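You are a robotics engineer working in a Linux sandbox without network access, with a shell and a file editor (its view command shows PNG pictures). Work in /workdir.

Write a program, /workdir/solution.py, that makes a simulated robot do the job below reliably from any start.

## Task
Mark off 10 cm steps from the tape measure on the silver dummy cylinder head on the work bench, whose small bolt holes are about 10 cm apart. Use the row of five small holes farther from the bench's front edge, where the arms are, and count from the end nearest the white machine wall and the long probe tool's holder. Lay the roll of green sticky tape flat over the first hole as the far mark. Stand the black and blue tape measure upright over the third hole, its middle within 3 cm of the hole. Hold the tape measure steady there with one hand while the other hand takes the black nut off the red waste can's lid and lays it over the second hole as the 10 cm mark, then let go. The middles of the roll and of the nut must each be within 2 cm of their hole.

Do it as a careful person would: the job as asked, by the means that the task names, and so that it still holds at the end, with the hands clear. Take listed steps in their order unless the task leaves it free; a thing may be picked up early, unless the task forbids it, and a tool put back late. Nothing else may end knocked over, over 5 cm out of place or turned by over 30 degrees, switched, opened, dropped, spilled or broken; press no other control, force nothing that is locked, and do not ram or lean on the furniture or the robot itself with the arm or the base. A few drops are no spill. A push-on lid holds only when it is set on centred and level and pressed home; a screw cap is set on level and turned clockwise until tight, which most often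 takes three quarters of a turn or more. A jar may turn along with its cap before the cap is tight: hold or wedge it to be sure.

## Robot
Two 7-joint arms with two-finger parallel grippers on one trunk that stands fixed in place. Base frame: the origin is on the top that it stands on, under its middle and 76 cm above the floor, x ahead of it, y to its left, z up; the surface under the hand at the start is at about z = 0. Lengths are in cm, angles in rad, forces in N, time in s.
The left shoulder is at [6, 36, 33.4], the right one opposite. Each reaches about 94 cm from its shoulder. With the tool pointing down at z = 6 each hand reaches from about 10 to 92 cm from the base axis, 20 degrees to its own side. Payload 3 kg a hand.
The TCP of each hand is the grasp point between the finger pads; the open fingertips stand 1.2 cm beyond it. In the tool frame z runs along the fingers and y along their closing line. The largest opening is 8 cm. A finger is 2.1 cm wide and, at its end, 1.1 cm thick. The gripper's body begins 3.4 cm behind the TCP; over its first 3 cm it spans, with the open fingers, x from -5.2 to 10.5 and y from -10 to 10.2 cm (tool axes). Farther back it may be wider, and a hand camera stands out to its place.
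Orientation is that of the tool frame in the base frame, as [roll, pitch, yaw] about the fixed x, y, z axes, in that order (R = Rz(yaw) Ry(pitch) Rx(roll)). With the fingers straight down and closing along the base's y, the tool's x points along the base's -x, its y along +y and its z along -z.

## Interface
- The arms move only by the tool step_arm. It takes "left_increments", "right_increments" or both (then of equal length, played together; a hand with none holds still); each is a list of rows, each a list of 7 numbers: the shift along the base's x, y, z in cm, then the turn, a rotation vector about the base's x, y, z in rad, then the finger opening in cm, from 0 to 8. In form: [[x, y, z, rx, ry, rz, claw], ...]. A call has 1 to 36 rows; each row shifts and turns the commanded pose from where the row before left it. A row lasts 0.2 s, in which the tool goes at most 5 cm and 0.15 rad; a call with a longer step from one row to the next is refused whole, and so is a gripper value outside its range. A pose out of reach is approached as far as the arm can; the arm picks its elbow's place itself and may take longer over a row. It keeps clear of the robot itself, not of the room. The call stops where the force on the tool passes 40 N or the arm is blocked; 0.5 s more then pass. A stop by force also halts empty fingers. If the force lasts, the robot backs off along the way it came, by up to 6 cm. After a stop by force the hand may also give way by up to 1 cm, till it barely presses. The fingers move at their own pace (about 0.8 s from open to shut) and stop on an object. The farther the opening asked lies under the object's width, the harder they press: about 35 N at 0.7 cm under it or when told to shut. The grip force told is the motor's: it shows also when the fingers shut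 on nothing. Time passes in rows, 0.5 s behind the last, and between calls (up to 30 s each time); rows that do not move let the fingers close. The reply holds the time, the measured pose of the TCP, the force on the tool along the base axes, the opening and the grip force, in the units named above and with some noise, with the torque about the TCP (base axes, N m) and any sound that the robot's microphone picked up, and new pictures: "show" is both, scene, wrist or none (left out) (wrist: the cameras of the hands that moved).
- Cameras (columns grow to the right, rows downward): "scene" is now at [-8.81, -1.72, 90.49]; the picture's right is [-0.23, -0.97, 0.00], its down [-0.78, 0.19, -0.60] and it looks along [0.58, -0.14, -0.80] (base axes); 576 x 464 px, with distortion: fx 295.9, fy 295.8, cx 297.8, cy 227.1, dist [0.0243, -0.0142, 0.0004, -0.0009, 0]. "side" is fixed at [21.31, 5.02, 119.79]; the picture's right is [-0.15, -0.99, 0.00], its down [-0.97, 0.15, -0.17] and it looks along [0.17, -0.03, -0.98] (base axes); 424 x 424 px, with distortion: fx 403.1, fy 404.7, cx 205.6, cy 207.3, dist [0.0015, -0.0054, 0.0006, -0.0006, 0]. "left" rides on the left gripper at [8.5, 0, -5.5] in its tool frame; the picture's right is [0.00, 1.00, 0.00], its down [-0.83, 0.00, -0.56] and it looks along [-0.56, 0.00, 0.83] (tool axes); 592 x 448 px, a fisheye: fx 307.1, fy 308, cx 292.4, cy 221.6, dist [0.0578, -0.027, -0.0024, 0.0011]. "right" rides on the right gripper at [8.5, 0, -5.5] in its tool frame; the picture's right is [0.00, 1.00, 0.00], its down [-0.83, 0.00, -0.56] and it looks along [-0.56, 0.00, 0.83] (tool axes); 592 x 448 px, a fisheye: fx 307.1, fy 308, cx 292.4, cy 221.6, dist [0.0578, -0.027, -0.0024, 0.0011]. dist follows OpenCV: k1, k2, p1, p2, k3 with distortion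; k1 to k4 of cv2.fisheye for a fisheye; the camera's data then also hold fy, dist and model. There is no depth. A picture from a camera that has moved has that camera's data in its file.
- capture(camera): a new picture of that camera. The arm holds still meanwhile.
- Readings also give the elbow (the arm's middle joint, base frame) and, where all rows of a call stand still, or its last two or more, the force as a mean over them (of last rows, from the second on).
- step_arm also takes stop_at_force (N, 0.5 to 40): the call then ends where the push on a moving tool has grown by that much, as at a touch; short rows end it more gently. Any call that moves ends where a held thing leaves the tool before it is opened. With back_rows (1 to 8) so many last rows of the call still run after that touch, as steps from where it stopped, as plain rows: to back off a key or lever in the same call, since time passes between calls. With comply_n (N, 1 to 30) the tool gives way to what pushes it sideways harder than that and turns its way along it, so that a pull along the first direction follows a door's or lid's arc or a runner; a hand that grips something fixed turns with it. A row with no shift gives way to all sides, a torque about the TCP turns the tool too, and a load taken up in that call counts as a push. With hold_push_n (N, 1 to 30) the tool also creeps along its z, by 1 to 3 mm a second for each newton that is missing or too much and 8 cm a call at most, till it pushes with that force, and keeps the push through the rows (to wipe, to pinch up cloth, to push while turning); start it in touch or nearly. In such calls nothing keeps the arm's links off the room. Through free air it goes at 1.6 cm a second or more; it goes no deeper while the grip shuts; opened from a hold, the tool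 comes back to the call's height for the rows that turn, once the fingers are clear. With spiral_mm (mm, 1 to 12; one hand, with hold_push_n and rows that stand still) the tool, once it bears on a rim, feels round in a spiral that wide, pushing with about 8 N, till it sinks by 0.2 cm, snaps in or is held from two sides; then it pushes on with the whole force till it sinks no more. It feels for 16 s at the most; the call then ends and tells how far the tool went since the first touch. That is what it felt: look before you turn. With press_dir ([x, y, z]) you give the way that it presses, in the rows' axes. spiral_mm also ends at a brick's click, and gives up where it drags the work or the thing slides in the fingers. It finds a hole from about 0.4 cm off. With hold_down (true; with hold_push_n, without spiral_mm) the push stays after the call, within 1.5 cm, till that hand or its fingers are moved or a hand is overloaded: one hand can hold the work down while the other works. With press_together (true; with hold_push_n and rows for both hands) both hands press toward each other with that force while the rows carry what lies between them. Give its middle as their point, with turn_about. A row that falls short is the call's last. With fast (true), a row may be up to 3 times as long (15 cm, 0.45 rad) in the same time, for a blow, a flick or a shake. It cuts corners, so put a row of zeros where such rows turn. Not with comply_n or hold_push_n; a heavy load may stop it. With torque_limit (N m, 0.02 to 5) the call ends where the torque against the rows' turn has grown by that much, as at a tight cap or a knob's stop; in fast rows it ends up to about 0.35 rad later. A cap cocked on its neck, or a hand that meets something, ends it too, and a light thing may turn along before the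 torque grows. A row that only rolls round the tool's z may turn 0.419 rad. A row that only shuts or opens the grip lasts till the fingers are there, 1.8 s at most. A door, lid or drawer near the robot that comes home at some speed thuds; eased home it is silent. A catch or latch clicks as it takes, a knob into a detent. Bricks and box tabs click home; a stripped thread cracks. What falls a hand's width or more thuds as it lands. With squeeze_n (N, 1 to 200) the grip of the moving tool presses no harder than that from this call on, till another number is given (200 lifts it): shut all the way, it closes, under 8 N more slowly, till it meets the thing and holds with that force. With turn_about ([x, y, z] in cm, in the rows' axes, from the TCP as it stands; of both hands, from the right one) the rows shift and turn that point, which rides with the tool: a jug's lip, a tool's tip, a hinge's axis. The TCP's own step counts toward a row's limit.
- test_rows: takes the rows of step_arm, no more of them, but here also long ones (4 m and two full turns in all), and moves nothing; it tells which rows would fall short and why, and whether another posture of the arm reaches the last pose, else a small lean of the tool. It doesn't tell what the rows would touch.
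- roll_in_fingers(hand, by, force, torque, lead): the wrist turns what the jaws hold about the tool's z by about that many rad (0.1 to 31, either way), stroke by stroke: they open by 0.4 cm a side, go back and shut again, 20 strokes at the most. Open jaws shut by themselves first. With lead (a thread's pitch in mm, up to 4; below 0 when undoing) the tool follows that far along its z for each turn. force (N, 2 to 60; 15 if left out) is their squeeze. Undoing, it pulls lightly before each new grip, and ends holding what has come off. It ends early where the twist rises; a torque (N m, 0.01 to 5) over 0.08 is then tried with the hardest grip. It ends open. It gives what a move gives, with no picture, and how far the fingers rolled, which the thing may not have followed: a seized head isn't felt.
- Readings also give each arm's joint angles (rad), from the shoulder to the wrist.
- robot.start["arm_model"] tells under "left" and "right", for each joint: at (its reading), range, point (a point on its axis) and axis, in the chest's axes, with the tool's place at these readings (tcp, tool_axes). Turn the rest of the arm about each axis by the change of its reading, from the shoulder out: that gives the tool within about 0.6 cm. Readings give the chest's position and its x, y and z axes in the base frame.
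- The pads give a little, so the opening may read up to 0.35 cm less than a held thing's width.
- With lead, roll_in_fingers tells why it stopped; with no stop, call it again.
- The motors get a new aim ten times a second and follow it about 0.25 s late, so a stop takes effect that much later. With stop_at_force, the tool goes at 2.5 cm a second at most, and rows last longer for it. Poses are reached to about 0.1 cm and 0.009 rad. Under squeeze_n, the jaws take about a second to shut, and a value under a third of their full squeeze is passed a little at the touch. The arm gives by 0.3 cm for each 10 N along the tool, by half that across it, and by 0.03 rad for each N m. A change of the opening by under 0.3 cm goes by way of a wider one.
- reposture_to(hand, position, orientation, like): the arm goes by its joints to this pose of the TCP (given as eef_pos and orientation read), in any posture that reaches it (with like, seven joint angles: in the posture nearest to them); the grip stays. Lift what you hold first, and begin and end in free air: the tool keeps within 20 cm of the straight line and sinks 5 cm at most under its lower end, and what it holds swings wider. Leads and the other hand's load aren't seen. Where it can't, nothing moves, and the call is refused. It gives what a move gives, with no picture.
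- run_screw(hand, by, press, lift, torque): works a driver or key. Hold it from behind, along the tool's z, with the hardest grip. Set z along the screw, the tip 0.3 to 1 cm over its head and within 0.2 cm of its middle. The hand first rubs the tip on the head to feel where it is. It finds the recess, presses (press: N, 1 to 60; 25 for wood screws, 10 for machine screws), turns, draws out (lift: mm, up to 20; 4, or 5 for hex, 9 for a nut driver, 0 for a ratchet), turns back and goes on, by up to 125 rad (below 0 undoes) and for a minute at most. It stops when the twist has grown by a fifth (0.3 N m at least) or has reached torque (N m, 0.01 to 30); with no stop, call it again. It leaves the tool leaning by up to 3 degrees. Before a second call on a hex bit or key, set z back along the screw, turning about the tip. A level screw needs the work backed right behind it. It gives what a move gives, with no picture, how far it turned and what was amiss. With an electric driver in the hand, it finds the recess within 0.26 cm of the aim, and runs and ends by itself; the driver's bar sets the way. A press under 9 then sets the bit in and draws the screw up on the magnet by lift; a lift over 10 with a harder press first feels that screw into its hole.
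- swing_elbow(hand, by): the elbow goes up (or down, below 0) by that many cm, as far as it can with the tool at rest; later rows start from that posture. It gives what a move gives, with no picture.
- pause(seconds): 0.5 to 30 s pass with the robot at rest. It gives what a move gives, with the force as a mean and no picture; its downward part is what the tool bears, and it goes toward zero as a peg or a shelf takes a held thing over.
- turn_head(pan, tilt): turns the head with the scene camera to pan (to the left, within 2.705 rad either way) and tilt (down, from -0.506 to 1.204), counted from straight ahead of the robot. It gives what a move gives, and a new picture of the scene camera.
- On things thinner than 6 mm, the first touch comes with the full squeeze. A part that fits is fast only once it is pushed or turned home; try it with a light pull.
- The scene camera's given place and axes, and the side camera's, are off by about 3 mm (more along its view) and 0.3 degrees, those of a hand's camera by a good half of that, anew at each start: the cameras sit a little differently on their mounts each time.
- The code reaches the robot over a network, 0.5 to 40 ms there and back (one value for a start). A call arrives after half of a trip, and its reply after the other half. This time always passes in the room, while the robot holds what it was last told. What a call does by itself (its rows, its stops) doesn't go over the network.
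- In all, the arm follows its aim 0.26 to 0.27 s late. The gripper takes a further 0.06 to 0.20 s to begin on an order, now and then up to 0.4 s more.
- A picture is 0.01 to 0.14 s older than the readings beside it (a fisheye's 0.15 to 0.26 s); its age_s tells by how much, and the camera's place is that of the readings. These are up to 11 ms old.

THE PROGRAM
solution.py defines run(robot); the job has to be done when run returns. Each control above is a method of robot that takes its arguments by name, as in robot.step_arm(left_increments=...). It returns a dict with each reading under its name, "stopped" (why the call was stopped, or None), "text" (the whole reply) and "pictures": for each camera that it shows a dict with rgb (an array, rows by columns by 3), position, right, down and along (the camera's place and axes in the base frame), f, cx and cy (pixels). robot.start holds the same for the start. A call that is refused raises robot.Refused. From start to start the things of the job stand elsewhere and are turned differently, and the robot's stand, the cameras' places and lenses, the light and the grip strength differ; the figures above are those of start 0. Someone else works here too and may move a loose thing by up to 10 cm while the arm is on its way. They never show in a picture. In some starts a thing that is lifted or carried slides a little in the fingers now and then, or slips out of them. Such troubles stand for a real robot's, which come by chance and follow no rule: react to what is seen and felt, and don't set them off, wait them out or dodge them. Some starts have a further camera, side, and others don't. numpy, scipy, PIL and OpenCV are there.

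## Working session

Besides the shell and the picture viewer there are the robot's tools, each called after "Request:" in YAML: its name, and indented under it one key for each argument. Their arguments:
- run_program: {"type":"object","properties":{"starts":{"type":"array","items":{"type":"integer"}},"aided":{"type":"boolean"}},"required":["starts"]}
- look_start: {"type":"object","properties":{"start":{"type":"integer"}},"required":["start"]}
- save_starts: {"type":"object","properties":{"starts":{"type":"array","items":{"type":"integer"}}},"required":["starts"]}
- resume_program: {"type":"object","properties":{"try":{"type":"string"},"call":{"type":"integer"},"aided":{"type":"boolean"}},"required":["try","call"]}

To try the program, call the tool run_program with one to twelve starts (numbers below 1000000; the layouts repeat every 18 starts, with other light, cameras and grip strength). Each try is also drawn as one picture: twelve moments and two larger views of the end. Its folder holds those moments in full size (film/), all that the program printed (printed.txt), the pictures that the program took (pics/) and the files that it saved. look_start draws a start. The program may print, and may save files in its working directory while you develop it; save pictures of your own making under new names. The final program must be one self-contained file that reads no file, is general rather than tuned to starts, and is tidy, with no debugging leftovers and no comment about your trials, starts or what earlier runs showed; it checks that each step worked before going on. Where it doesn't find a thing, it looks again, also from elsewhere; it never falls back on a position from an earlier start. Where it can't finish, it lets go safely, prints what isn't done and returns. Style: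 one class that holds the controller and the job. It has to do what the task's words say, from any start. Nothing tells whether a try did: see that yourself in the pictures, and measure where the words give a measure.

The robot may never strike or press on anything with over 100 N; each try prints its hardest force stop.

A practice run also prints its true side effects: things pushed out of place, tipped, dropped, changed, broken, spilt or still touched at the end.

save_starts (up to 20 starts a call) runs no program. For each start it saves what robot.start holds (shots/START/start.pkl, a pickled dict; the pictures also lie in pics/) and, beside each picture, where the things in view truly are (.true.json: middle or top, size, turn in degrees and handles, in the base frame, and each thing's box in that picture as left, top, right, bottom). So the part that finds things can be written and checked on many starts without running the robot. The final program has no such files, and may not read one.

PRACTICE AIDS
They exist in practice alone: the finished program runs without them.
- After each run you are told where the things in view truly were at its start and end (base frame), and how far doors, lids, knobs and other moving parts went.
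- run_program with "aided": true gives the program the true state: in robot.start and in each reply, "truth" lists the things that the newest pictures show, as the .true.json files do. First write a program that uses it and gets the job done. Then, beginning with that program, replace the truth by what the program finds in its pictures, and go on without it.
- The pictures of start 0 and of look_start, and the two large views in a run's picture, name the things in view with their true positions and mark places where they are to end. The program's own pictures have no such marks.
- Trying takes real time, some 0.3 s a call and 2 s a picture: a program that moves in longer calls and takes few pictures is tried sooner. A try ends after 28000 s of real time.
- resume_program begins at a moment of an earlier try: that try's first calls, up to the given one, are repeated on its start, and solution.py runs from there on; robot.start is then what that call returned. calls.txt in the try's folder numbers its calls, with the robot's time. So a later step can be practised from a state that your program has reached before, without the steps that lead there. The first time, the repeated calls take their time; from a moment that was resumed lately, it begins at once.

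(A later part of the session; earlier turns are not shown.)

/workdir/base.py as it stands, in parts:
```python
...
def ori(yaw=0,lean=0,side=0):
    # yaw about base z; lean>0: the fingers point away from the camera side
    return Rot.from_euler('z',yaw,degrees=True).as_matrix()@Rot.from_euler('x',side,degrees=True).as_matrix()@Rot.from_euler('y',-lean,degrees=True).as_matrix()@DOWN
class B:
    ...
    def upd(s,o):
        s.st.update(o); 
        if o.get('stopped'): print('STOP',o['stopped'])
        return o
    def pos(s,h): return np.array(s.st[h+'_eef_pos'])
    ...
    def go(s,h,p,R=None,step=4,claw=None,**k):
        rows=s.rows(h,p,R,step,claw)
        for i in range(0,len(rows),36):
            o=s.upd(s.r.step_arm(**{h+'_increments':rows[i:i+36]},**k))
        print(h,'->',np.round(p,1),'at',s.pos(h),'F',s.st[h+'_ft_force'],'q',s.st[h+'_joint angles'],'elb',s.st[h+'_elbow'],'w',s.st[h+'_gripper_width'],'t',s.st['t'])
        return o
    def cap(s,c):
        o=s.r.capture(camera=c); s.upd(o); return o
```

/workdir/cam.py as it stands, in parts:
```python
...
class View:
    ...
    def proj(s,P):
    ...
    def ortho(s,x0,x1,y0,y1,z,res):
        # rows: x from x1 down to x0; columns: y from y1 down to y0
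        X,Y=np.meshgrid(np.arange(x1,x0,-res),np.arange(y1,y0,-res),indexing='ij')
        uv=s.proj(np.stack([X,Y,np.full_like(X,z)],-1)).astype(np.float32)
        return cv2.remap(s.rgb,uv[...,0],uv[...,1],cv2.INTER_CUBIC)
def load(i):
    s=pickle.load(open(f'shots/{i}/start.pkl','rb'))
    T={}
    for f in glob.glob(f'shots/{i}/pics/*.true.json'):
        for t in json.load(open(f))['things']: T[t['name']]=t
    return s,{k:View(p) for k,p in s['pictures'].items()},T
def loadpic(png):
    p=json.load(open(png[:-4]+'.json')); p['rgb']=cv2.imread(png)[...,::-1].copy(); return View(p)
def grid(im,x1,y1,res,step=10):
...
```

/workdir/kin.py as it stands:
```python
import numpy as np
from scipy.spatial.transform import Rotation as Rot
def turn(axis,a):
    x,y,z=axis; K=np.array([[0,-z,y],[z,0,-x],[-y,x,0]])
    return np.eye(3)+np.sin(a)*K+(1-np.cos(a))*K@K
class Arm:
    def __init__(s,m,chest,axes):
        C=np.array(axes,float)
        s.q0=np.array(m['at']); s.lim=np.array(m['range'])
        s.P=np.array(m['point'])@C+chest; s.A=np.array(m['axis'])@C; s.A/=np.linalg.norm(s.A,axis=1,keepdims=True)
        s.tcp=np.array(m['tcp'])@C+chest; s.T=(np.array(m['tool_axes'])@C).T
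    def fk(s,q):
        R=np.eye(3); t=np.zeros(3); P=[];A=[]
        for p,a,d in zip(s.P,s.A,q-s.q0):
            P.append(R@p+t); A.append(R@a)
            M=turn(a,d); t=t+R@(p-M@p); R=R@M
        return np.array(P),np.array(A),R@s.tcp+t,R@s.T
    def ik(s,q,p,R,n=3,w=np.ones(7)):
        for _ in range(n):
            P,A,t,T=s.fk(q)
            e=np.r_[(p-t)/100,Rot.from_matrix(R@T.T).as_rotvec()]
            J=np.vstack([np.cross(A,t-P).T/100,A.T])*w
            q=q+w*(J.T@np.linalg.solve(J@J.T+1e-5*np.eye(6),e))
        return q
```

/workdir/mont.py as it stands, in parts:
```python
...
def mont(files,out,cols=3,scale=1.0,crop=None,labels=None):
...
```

View /workdir/v/a.png

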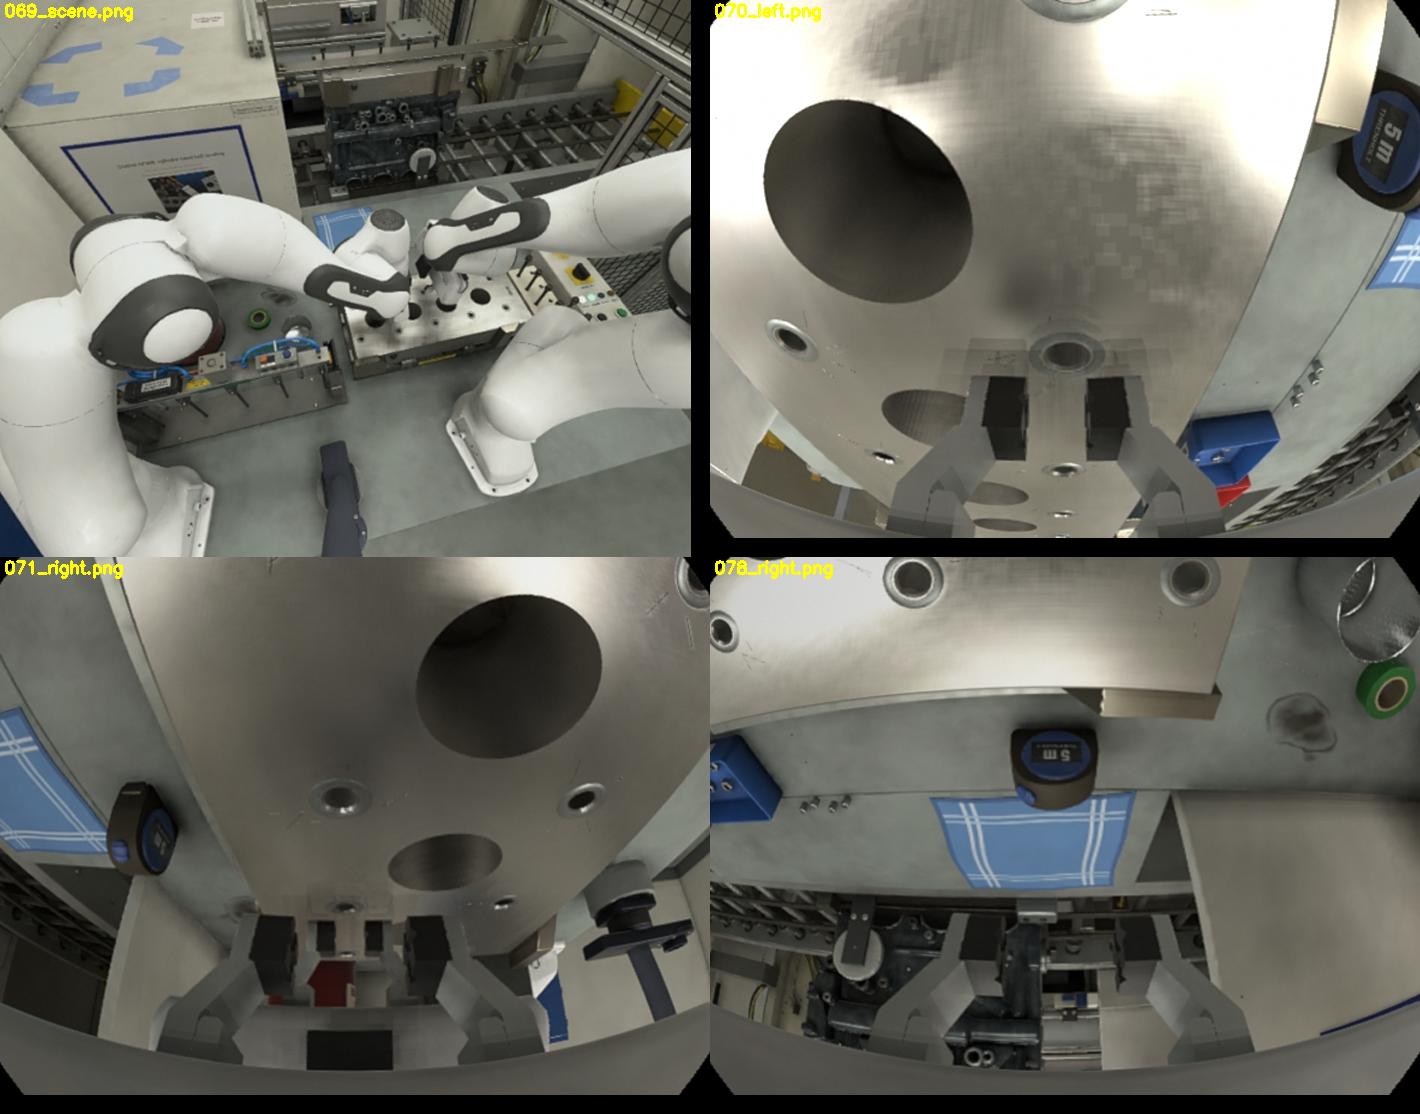

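```bash
cd /workdir; cat > t6.py <<'E'
from kin import *; from cam import *; from mont import *
import re
s,V,T=load(0)
arms={h:Arm(s['arm_model'][h],np.array(s['chest position']),s['chest axes']) for h in('left','right')}
def spheres(h,q):
    P,A,t,T=arms[h].fk(q); W=P[4]; f=A[4]*np.sign(A[4]@(P[3]-W)); side=A[5]*(1 if h=='right' else -1); z=T[:,2]
    S=[(W,5.2),(W+4*side,5.2),(W+8*side,5.2)]
    S+=[(W+d*f+o*side,r) for d,o,r in[(5,9,4),(10,8.5,4),(15,6.5,4.5),(20,2.5,6),(25,0,6.2),(31,0,6.2),(36,0,6.2)]]
    S+=[(P[3]+o*A[3],6.2) for o in(-6,0,6)]
    return S
prev=''
for l in open('runs/004_start0/printed.txt'):
    m=re.match(r'left -> .* q (\[.*?\]) elb',l)
    if m:
        q=np.array(eval(m[1])); S=spheres('left',q)
        print('BLOCK' if 'blocked' in prev else '     ',l[8:50],q[:3],[tuple(np.round([c[0],c[1]+r,c[2]],1).tolist()) for c,r in (S[0],S[7],S[9],S[12])])
    prev=l
    if '37.5' in l[:16]: break
E
python3 t6.py
python3 -c "
from cam import *; from mont import *
ims=[]
for f in ['runs/002_start0/pics/010_right.png','shots/10/pics/000_scene.png','shots/16/pics/000_scene.png']:
    v=loadpic(f); y={'02':44.3,'10':54.3,'16':49.3}[f.split('/')[1][:3][-2:]]
    X,Z=np.meshgrid(np.arange(90,-20,-0.2),np.arange(100,-10,-0.2))
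    uv=v.proj(np.stack([X,np.full_like(X,y),Z],-1)).astype(np.float32)
    ims.append(grid(cv2.remap(v.rgb,uv[...,0],uv[...,1],cv2.INTER_LINEAR),100,90,0.2)[...,::-1])
mont(ims,'v/a.png',3)"
```

```text
      [45.  32.7 36. ] at [44.82 32.67 35.94] F  [ 0.173 -0.511 -0.079] [(36.1, 38.9, 56.6), (13.5, 42.7, 66.9), (3.6, 43.9, 71.5), (-1.4, 50.2, 64.8)]
BLOCK [43.5 34.2 33. ] at [44.16 33.43 34.11] F  [ 0.351 -0.539 -0.257] [(35.4, 40.2, 54.7), (13.5, 45.5, 65.9), (3.8, 47.4, 70.8), (-1.3, 53.3, 63.8)]
BLOCK [43.5 34.2 31. ] at [44.15 33.28 34.06] F  [ 0.36  -0.543 -0.26 ] [(35.3, 40.1, 54.7), (13.4, 45.6, 65.9), (3.8, 47.6, 70.8), (-1.3, 53.4, 63.8)]
BLOCK [43.5 34.2 33. ] at [44.09 33.13 33.6 ] F  [ 0.365 -0.543 -0.262] [(35.2, 39.9, 54.2), (13.4, 45.5, 65.7), (3.9, 47.6, 70.7), (-1.3, 53.5, 63.8)]
BLOCK [42.  32.7 33. ] at [43.39 32.79 33.33] F  [ 0.396 -0.562 -0.283] [(34.7, 39.8, 54.0), (13.1, 46.0, 65.5), (3.6, 48.2, 70.5), (-1.6, 54.1, 63.5)]
BLOCK [42.  32.7 31. ] at [43.16 32.63 33.  ] F  [ 0.408 -0.569 -0.291] [(34.4, 39.8, 53.6), (12.9, 46.1, 65.2), (3.5, 48.5, 70.4), (-1.6, 54.3, 63.4)]
BLOCK [42.  32.7 33. ] at [41.95 32.7  32.95] F  [ 0.45  -0.616 -0.332] [(33.5, 40.3, 53.7), (11.9, 47.3, 64.9), (2.5, 49.9, 69.8), (-2.5, 55.6, 62.6)]
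      [40.5 32.7 33. ] at [40.55 32.74 33.1 ] F  [ 0.436 -0.668 -0.316] [(32.0, 40.4, 53.8), (10.4, 47.6, 64.6), (0.8, 50.3, 69.3), (-4.0, 56.0, 61.9)]
      [40.5 32.7 31. ] at [40.45 32.72 30.99] F  [ 0.436 -0.648 -0.328] [(32.0, 40.4, 51.7), (11.0, 47.5, 63.9), (1.8, 50.1, 69.2), (-3.5, 55.8, 62.2)]
      [40.5 32.7 33. ] at [40.46 32.7  32.99] F  [ 0.435 -0.668 -0.312] [(32.0, 40.3, 53.7), (10.4, 47.5, 64.5), (0.8, 50.2, 69.3), (-4.0, 55.9, 61.9)]
      [39.  32.7 33. ] at [39.03 32.68 33.02] F  [ 0.428 -0.723 -0.3  ] [(30.5, 40.3, 53.7), (8.8, 47.9, 64.1), (-0.8, 50.7, 68.6), (-5.5, 56.4, 61.1)]
      [39.  32.7 31. ] at [39.   32.69 31.  ] F  [ 0.426 -0.696 -0.311] [(30.7, 40.3, 51.8), (9.6, 47.7, 63.5), (0.3, 50.4, 68.7), (-4.8, 56.2, 61.5)]
      [39.  32.7 33. ] at [39.   32.66 32.95] F  [ 0.422 -0.723 -0.297] [(30.5, 40.4, 53.7), (8.7, 47.8, 64.1), (-0.9, 50.7, 68.7), (-5.5, 56.3, 61.2)]
      [37.2 32.7 33. ] at [37.2  32.74 33.01] F  [ 0.414 -0.794 -0.283] [(28.7, 40.5, 53.7), (6.7, 48.3, 63.4), (-3.0, 51.3, 67.7), (-7.4, 56.9, 60.0)]
      [37.2 32.7 31. ] at [37.25 32.72 30.99] F  [ 0.408 -0.768 -0.293] [(28.9, 40.5, 51.7), (7.4, 48.1, 62.9), (-2.0, 50.9, 67.8), (-6.9, 56.6, 60.4)]
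      [37.2 32.7 33. ] at [37.15 32.72 33.08] F  [ 0.412 -0.794 -0.281] [(28.7, 40.5, 53.8), (6.7, 48.2, 63.5), (-3.0, 51.2, 67.7), (-7.4, 56.8, 60.0)]
BLOCK [49.5 32.7 33. ] at [41.38 31.79 33.24] F  [ 0.445 -0.632 -0.305] [(32.9, 39.6, 54.0), (11.4, 46.9, 65.0), (1.9, 49.7, 69.8), (-2.9, 55.5, 62.5)]
BLOCK [49.5 32.7 31. ] at [41.56 31.07 33.03] F  [ 0.454 -0.618 -0.297] [(33.1, 39.0, 53.7), (11.8, 46.5, 64.9), (2.4, 49.4, 69.9), (-2.4, 55.4, 62.7)]
BLOCK [49.5 32.7 33. ] at [41.49 30.95 28.81] F  [ 0.452 -0.565 -0.314] [(33.1, 38.9, 49.5), (13.3, 46.0, 63.5), (4.6, 48.6, 69.7), (-1.1, 54.8, 63.3)]
      [42  5 38] at [41.9   4.94 37.94] F [-0.9, [ 0.684 -0.251  0.026] [(35.3, 15.9, 58.6), (17.8, 31.8, 68.4), (10.1, 38.4, 72.7), (9.9, 46.5, 66.1)]
      [ 37.5 -16.   20. ] at [ 37.61 -15.96  19. [0.843 0.339 0.192] [(33.5, -3.1, 40.8), (24.8, 14.3, 57.6), (21.0, 21.5, 65.0), (22.0, 30.7, 60.1)]
```

View /workdir/v/a.png

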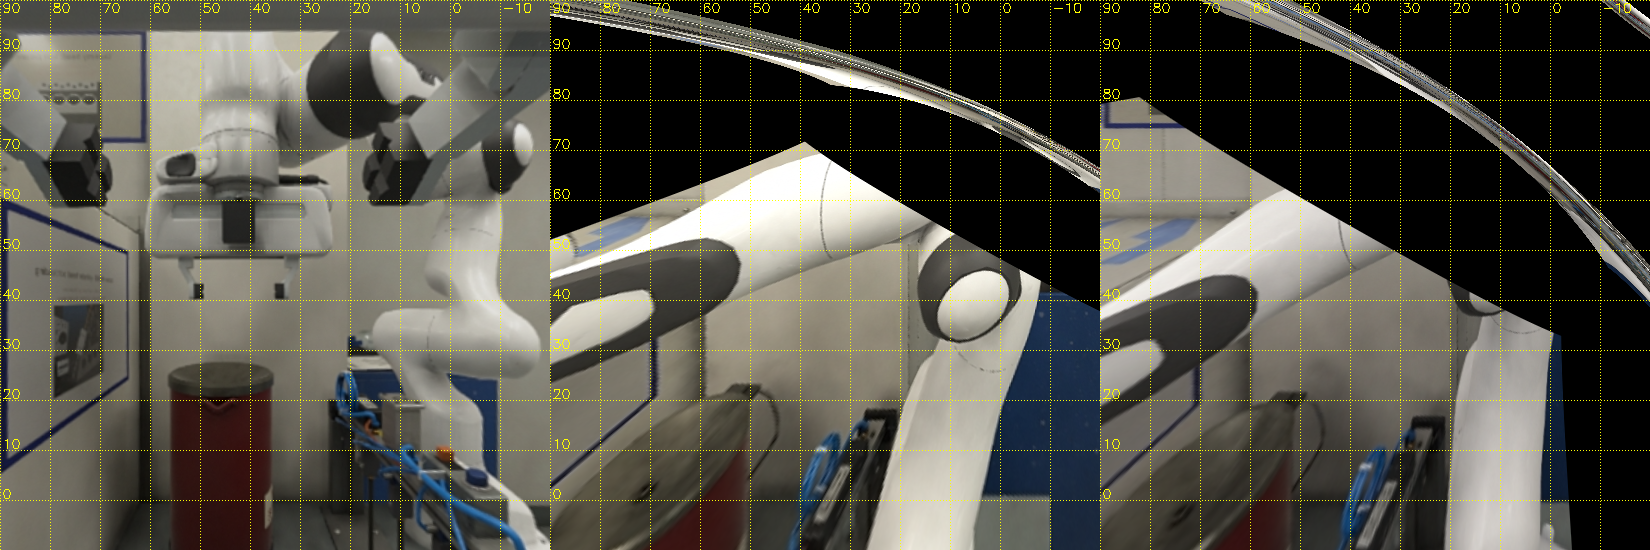

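```bash
cd /workdir; cat base.py > solution.py; cat >> solution.py <<'E'
def run(robot):
    b=B(robot)
    def settle(): b.upd(robot.pause(seconds=0.6))
    def touch(h,n=36,st=0.1):
        o=b.upd(robot.step_arm(**{h+'_increments':[[0,0,-st,0,0,0,b.claw[h]]]*n},stop_at_force=2.5))
        print('  TOUCH',b.pos(h),'tip z',round(b.pos(h)[2]-1.2,2),o[h+'_ft_force'],bool(o['stopped']))
        return o
    b.go('left',[47,38,38],ori(),claw=0)
    for i,(dx,dy) in enumerate([(-0.9,0.9),(-1.5,0),(-2.2,0),(-3,0),(-3.8,0),(0,1.5),(0,2.2),(-1.5,-1.5)]):
        b.go('left',[47+dx,40.9+dy,30],ori()); settle()
        o=touch('left')
        b.go('left',[47+dx,40.9+dy,30],ori())
    b.go('left',[47,38,38],ori(),claw=4); settle(); b.cap('left')
    b.go('left',[47,25,38],ori()); settle(); b.cap('left')
    b.go('left',[47,15,20],ori())
    b.go('left',[52,10,4],ori(),claw=0); settle(); touch('left')
    b.go('left',[52,10,4],ori(),claw=6); settle(); touch('left')
    b.go('left',[50,12,40],ori())
    b.go('right',[47,-15,26],ori(0,-30)); settle(); b.cap('right')
    b.go('right',[40,-28,40],ori(0,-30)); settle(); b.cap('right')
    b.go('right',[37.5,-20,22],ori(90,10)); settle(); b.cap('right')
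    b.go('right',[44,-12,20],ori(0,20)); settle(); b.cap('right')
    b.go('right',[52,-12.9,19],ori(0,0)); settle(); b.cap('right')
E
```

```text
(no output)
```

Request:
run_program:
  starts: [4]

```text
start 4: the program ran to its end; ended at 113 s after 62 calls; force stops 0; side effects: none; picture: runs/005_start4/film.png
truly, at the start (base frame, cm): insulating tape middle [58.9, 10.0, 1.0], turned 79.0 degrees; dummy head on the bench middle [33.0, -21.7, 8.3], turned -90.0 degrees; tape measure middle [59.4, -12.9, 3.3], turned -90.0 degrees; black nut middle [48.1, 39.6, 26.4], turned -65.0 degrees; probe tool zero button middle [21.8, 15.3, 25.6], slid to -0.0 (shut 0.0, open 0.4); waste can lid middle [47.0, 40.9, 27.5], turned to -0.0 degrees (shut 0.0, open 98.0); probe tool slide switch middle [21.8, 19.7, 25.6], slid to 0.0 (shut 0.0, open 1.2); multi-probe tool middle [23.1, 28.5, 21.4], turned -90.0 degrees; right seat foot middle [22.0, 14.1, 13.0], slid to -0.0 (shut 0.0, open 0.3); red waste can middle [47.0, 41.4, 13.7], turned -90.0 degrees; steel oil pot middle [40.0, 12.2, 3.0], turned -90.0 degrees; fourth probe middle [22.0, 18.9, 8.5], slid to -0.0 (shut 0.0, open 1.4); fifth probe middle [22.0, 9.3, 8.5], slid to -0.0 (shut 0.0, open 1.4)
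truly, at the end (base frame, cm): insulating tape middle [58.9, 10.0, 1.0], turned 79.0 degrees; dummy head on the bench middle [33.0, -21.7, 8.3], turned -90.0 degrees; tape measure middle [59.4, -12.9, 3.3], turned -90.0 degrees; black nut middle [48.1, 39.6, 26.4], turned -65.0 degrees; setting bar middle [50.0, -19.8, 0.8], turned -89.0 degrees; steel dowel middle [65.0, -30.8, 0.6], turned -90.0 degrees; blue rag middle [74.2, -8.2, 0.1]; steel dowel middle [65.8, -33.0, 0.6], turned -90.0 degrees; waste can lid middle [47.0, 40.9, 27.5], turned to -0.0 degrees (shut 0.0, open 98.0); steel dowel middle [65.0, -35.2, 0.6], turned -90.0 degrees; probe tool zero button middle [21.8, 15.3, 25.6], slid to -0.0 (shut 0.0, open 0.4); steel oil pot middle [40.0, 12.2, 3.0], turned -90.0 degrees; probe tool slide switch middle [21.8, 19.7, 25.6], slid to 0.0 (shut 0.0, open 1.2); steel dowel middle [65.8, -37.4, 0.6], turned -90.0 degrees; silver nut middle [57.0, -42.8, 0.8], turned -90.0 degrees; silver nut middle [60.6, -43.1, 0.8], turned -33.0 degrees
truly, parts that move: probe tool zero button slides from 0 (shut) to 4 (open) mm: -0 at the start, -0 to -0 on the way, -0 at the end; waste can lid turns from 0 (shut) to 98 (open) degrees: -0 at the start, -0 to -0 on the way, -0 at the end; probe tool slide switch slides from 0 (shut) to 12 (open) mm: 0 at the start, 0 to 0 on the way, 0 at the end; right seat foot slides from 0 (shut) to 3 (open) mm: -0 at the start, -0 to -0 on the way, -0 at the end; fourth probe slides from 0 (shut) to 14 (open) mm: -0 at the start, -0 to -0 on the way, -0 at the end; fifth probe slides from 0 (shut) to 14 (open) mm: -0 at the start, -0 to -0 on the way, -0 at the end; left seat foot slides from 0 (shut) to 3 (open) mm: -0 at the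 start, -0 to -0 on the way, -0 at the end; second probe slides from 0 (shut) to 14 (open) mm: -0 at the start, -0 to -0 on the way, -0 at the end
 the commanded pose now lies on the row's line, as far along as the tool got
  TOUCH [45.51 39.54 27.51] tip z 26.31 [0.2, 0.7, -0.7] True
left -> [45.5 39.4 30. ] at [45.39 39.43 30.1 ] F [0.6, 0.7, 0.2] q [0.082, -0.433, -0.164, 2.594, -0.082, 0.981, -0.024] elb [0.5, 37.95, 65.34] w 0.0 t 69.4
left -> [47 38 38] at [46.98 37.87 37.85] F [-0.4, 0.7, -0.5] q [0.099, -0.459, -0.129, 2.412, -0.061, 1.187, 0.003] elb [-0.82, 37.58, 65.16] w 4.02 t 70.5
left -> [47 25 38] at [46.9  25.14 38.11] F [-0.2, 0.8, 0.0] q [0.201, -0.414, 0.052, 2.37, 0.023, 1.187, 0.237] elb [0.74, 36.43, 65.73] w 4.02 t 73.0
left -> [47 15 20] at [47.27 14.95 19.98] F [0.8, 0.6, -0.1] q [0.269, -0.042, 0.204, 2.503, 0.009, 0.681, 0.469] elb [12.12, 32.57, 65.21] w 4.02 t 75.8
left -> [52 10  4] at [52.08  9.88  4.01] F [0.6, 0.2, 0.2] q [0.347, 0.501, 0.147, 2.264, -0.178, 0.391, 0.637] elb [26.72, 27.22, 56.99] w 0.02 t 77.4
STOP stopped in row 30 (left hand): the force on the tool changed by as much as was asked; the commanded pose now lies on the row's line, as far along as the tool got
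  TOUCH [52.03 10.06  1.21] tip z 0.01 [-0.9, -0.3, 0.2] True
left -> [52 10  4] at [52.09  9.97  3.96] F [0.0, -0.3, 0.3] q [0.354, 0.501, 0.138, 2.265, -0.178, 0.382, 0.644] elb [26.75, 27.29, 57.21] w 6.01 t 86.4
STOP stopped in row 31 (left hand): the force on the tool changed by as much as was asked; the commanded pose now lies on the row's line, as far along as the tool got
  TOUCH [52.06  9.89  1.22] tip z 0.02 [0.3, 0.4, 1.0] True
left -> [50 12 40] at [49.84 12.05 40.02] F [0.4, 0.4, -0.3] q [0.278, -0.192, 0.208, 2.107, 0.042, 1.222, 0.469] elb [7.42, 34.03, 65.88] w 6.0 t 96.8
right -> [ 47 -15  26] at [ 47.07 -14.8   25.97] F [0.5, -0.4, 0.7] q [0.197, 0.122, 0.204, 2.075, 0.175, 1.438, 0.342] elb [17.34, -32.05, 63.74] w 8.01 t 98.5
right -> [ 40 -28  40] at [ 39.8  -28.08  39.8 ] F [-0.1, -0.7, -0.1] q [0.089, -0.318, 0.073, 2.197, 0.105, 1.773, 0.143] elb [3.9, -35.55, 65.95] w 8.01 t 101.3
right -> [ 37.5 -20.   22. ] at [ 37.66 -20.09  22.18] F [-0.1, 0.4, 0.1] q [0.496, -0.454, -0.082, 2.868, 0.195, 0.668, -1.299] elb [0.65, -39.78, 65.53] w 8.01 t 105.6
right -> [ 44 -12  20] at [ 43.9  -12.05  19.99] F [-0.3, 0.4, 0.3] q [-0.232, -0.216, 0.843, 2.738, -0.162, 0.269, 0.77] elb [5.84, -29.56, 65.42] w 8.01 t 109.8
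right -> [ 52.  -12.9  19. ] at [ 52.11 -12.81  18.96] F [0.1, 0.7, 0.1] q [-0.264, 0.155, 0.728, 2.328, -0.161, 0.7, 0.585] elb [18.08, -33.64, 63.71] w 8.01 t 112.1
```

```bash
cd /workdir; grep -n -E "TOUCH" runs/005_start4/printed.txt | cut -c1-260; ls runs/005_start4/pics | grep png | xargs; cat > t7.py <<'E'
from cam import *; from mont import *
from scipy import ndimage as ni
import glob
F=sorted(f for f in glob.glob('runs/005_start4/pics/*right.png') if '000_' not in f)
def holes(v,z):
    res=0.05; im=v.ortho(20,45,-45,5,z,res); g=cv2.GaussianBlur(im.mean(2).astype(np.float32),(0,0),2)
    out=[]
    for k in range(5):
      for x in(37.5,28):
        y=-1.4-9.55*k; r=int((45-x)/res); c=int((5-y)/res); p=g[r-24:r+24,c-24:c+24]
        if p.min()<1: out.append([np.nan]*2); continue
        m=p<(p.min()+np.median(p))/2; l,n=ni.label(m); m=l==l.flat[p.argmin()]; a=ni.center_of_mass(m); out.append([45-(r-24+a[0])*res,5-(c-24+a[1])*res])
    return np.array(out)
np.set_printoptions(precision=2,suppress=True,linewidth=200)
for z in(11.4,11.8):
    for f in F[:3]: print(z,holes(loadpic(f),z).ravel())
def face(v,x):
    Y,Z=np.meshgrid(np.arange(-7.9,-17.9,-0.02),np.arange(8,-1,-0.02))
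    uv=v.proj(np.stack([np.full_like(Y,x),Y,Z],-1)).astype(np.float32)
    return grid(cv2.remap(v.rgb,uv[...,0],uv[...,1],cv2.INTER_CUBIC),8,5,0.02,1)[...,::-1]
mont([face(loadpic(F[3]),58.0),face(loadpic(F[4]),58.0),grid(loadpic('runs/002_start0/pics/020_right.png').ortho(51.8,60.8,-20.9,-10.9,3.3,0.02),5,5,0.02,1)[...,::-1]],'v/a.png',3)
E
python3 t7.py
```

```text
4:  TOUCH [46.29 41.75 27.19] tip z 25.99 [0.2, 0.6, 0.9] True
8:  TOUCH [45.44 40.93 27.2 ] tip z 26.0 [-0.1, -0.3, 0.6] True
12:  TOUCH [44.77 40.82 27.62] tip z 26.42 [-0.4, -0.9, 1.0] True
16:  TOUCH [44.01 40.9  28.06] tip z 26.86 [-0.4, -0.4, 0.9] True
20:  TOUCH [43.33 40.93 28.43] tip z 27.23 [0.4, 0.6, 0.7] True
24:  TOUCH [47.04 42.39 27.35] tip z 26.15 [-1.0, -1.3, 1.6] True
28:  TOUCH [47.06 43.09 27.77] tip z 26.57 [0.1, -0.7, 0.0] True
32:  TOUCH [45.51 39.54 27.51] tip z 26.31 [0.2, 0.7, -0.7] True
39:  TOUCH [52.03 10.06  1.21] tip z 0.01 [-0.9, -0.3, 0.2] True
42:  TOUCH [52.06  9.89  1.22] tip z 0.02 [0.3, 0.4, 1.0] True
000_left.png 000_right.png 000_scene.png 000_side.png 044_left.png 048_left.png 062_right.png 065_right.png 069_right.png 072_right.png 076_right.png
11.4 [ 37.89  -1.35  28.43  -1.34  37.89 -10.91  28.36 -10.9   37.83 -20.51  28.33 -20.5   37.81 -30.08  28.36 -30.06  37.8  -39.65  28.37 -39.63]
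11.4 [ 37.89  -1.37  28.4   -1.42  37.85 -10.97  28.39 -10.94  37.82 -20.54  28.38 -20.53  37.81 -30.16  28.32 -30.14  37.78 -39.77  28.32 -39.71]
11.4 [ 37.89  -1.33  28.37  -1.31  37.82 -10.91  28.36 -10.89  37.78 -20.5   28.32 -20.45    nan    nan    nan    nan    nan    nan    nan    nan]
11.8 [ 37.96  -1.58  28.67  -1.56  37.97 -10.97  28.6  -10.96  37.91 -20.42  28.57 -20.41  37.88 -29.82  28.6  -29.8   37.88 -39.22  28.61 -39.2 ]
11.8 [ 37.86  -1.66  28.47  -1.69  37.82 -11.14  28.46 -11.12  37.8  -20.61  28.45 -20.61  37.77 -30.14  28.39 -30.12  37.75 -39.65  28.39 -39.58]
11.8 [ 37.88  -2.09  28.64  -2.06  37.82 -11.4   28.61 -11.39  37.78 -20.74  28.57 -20.7     nan    nan    nan    nan    nan    nan    nan    nan]
```

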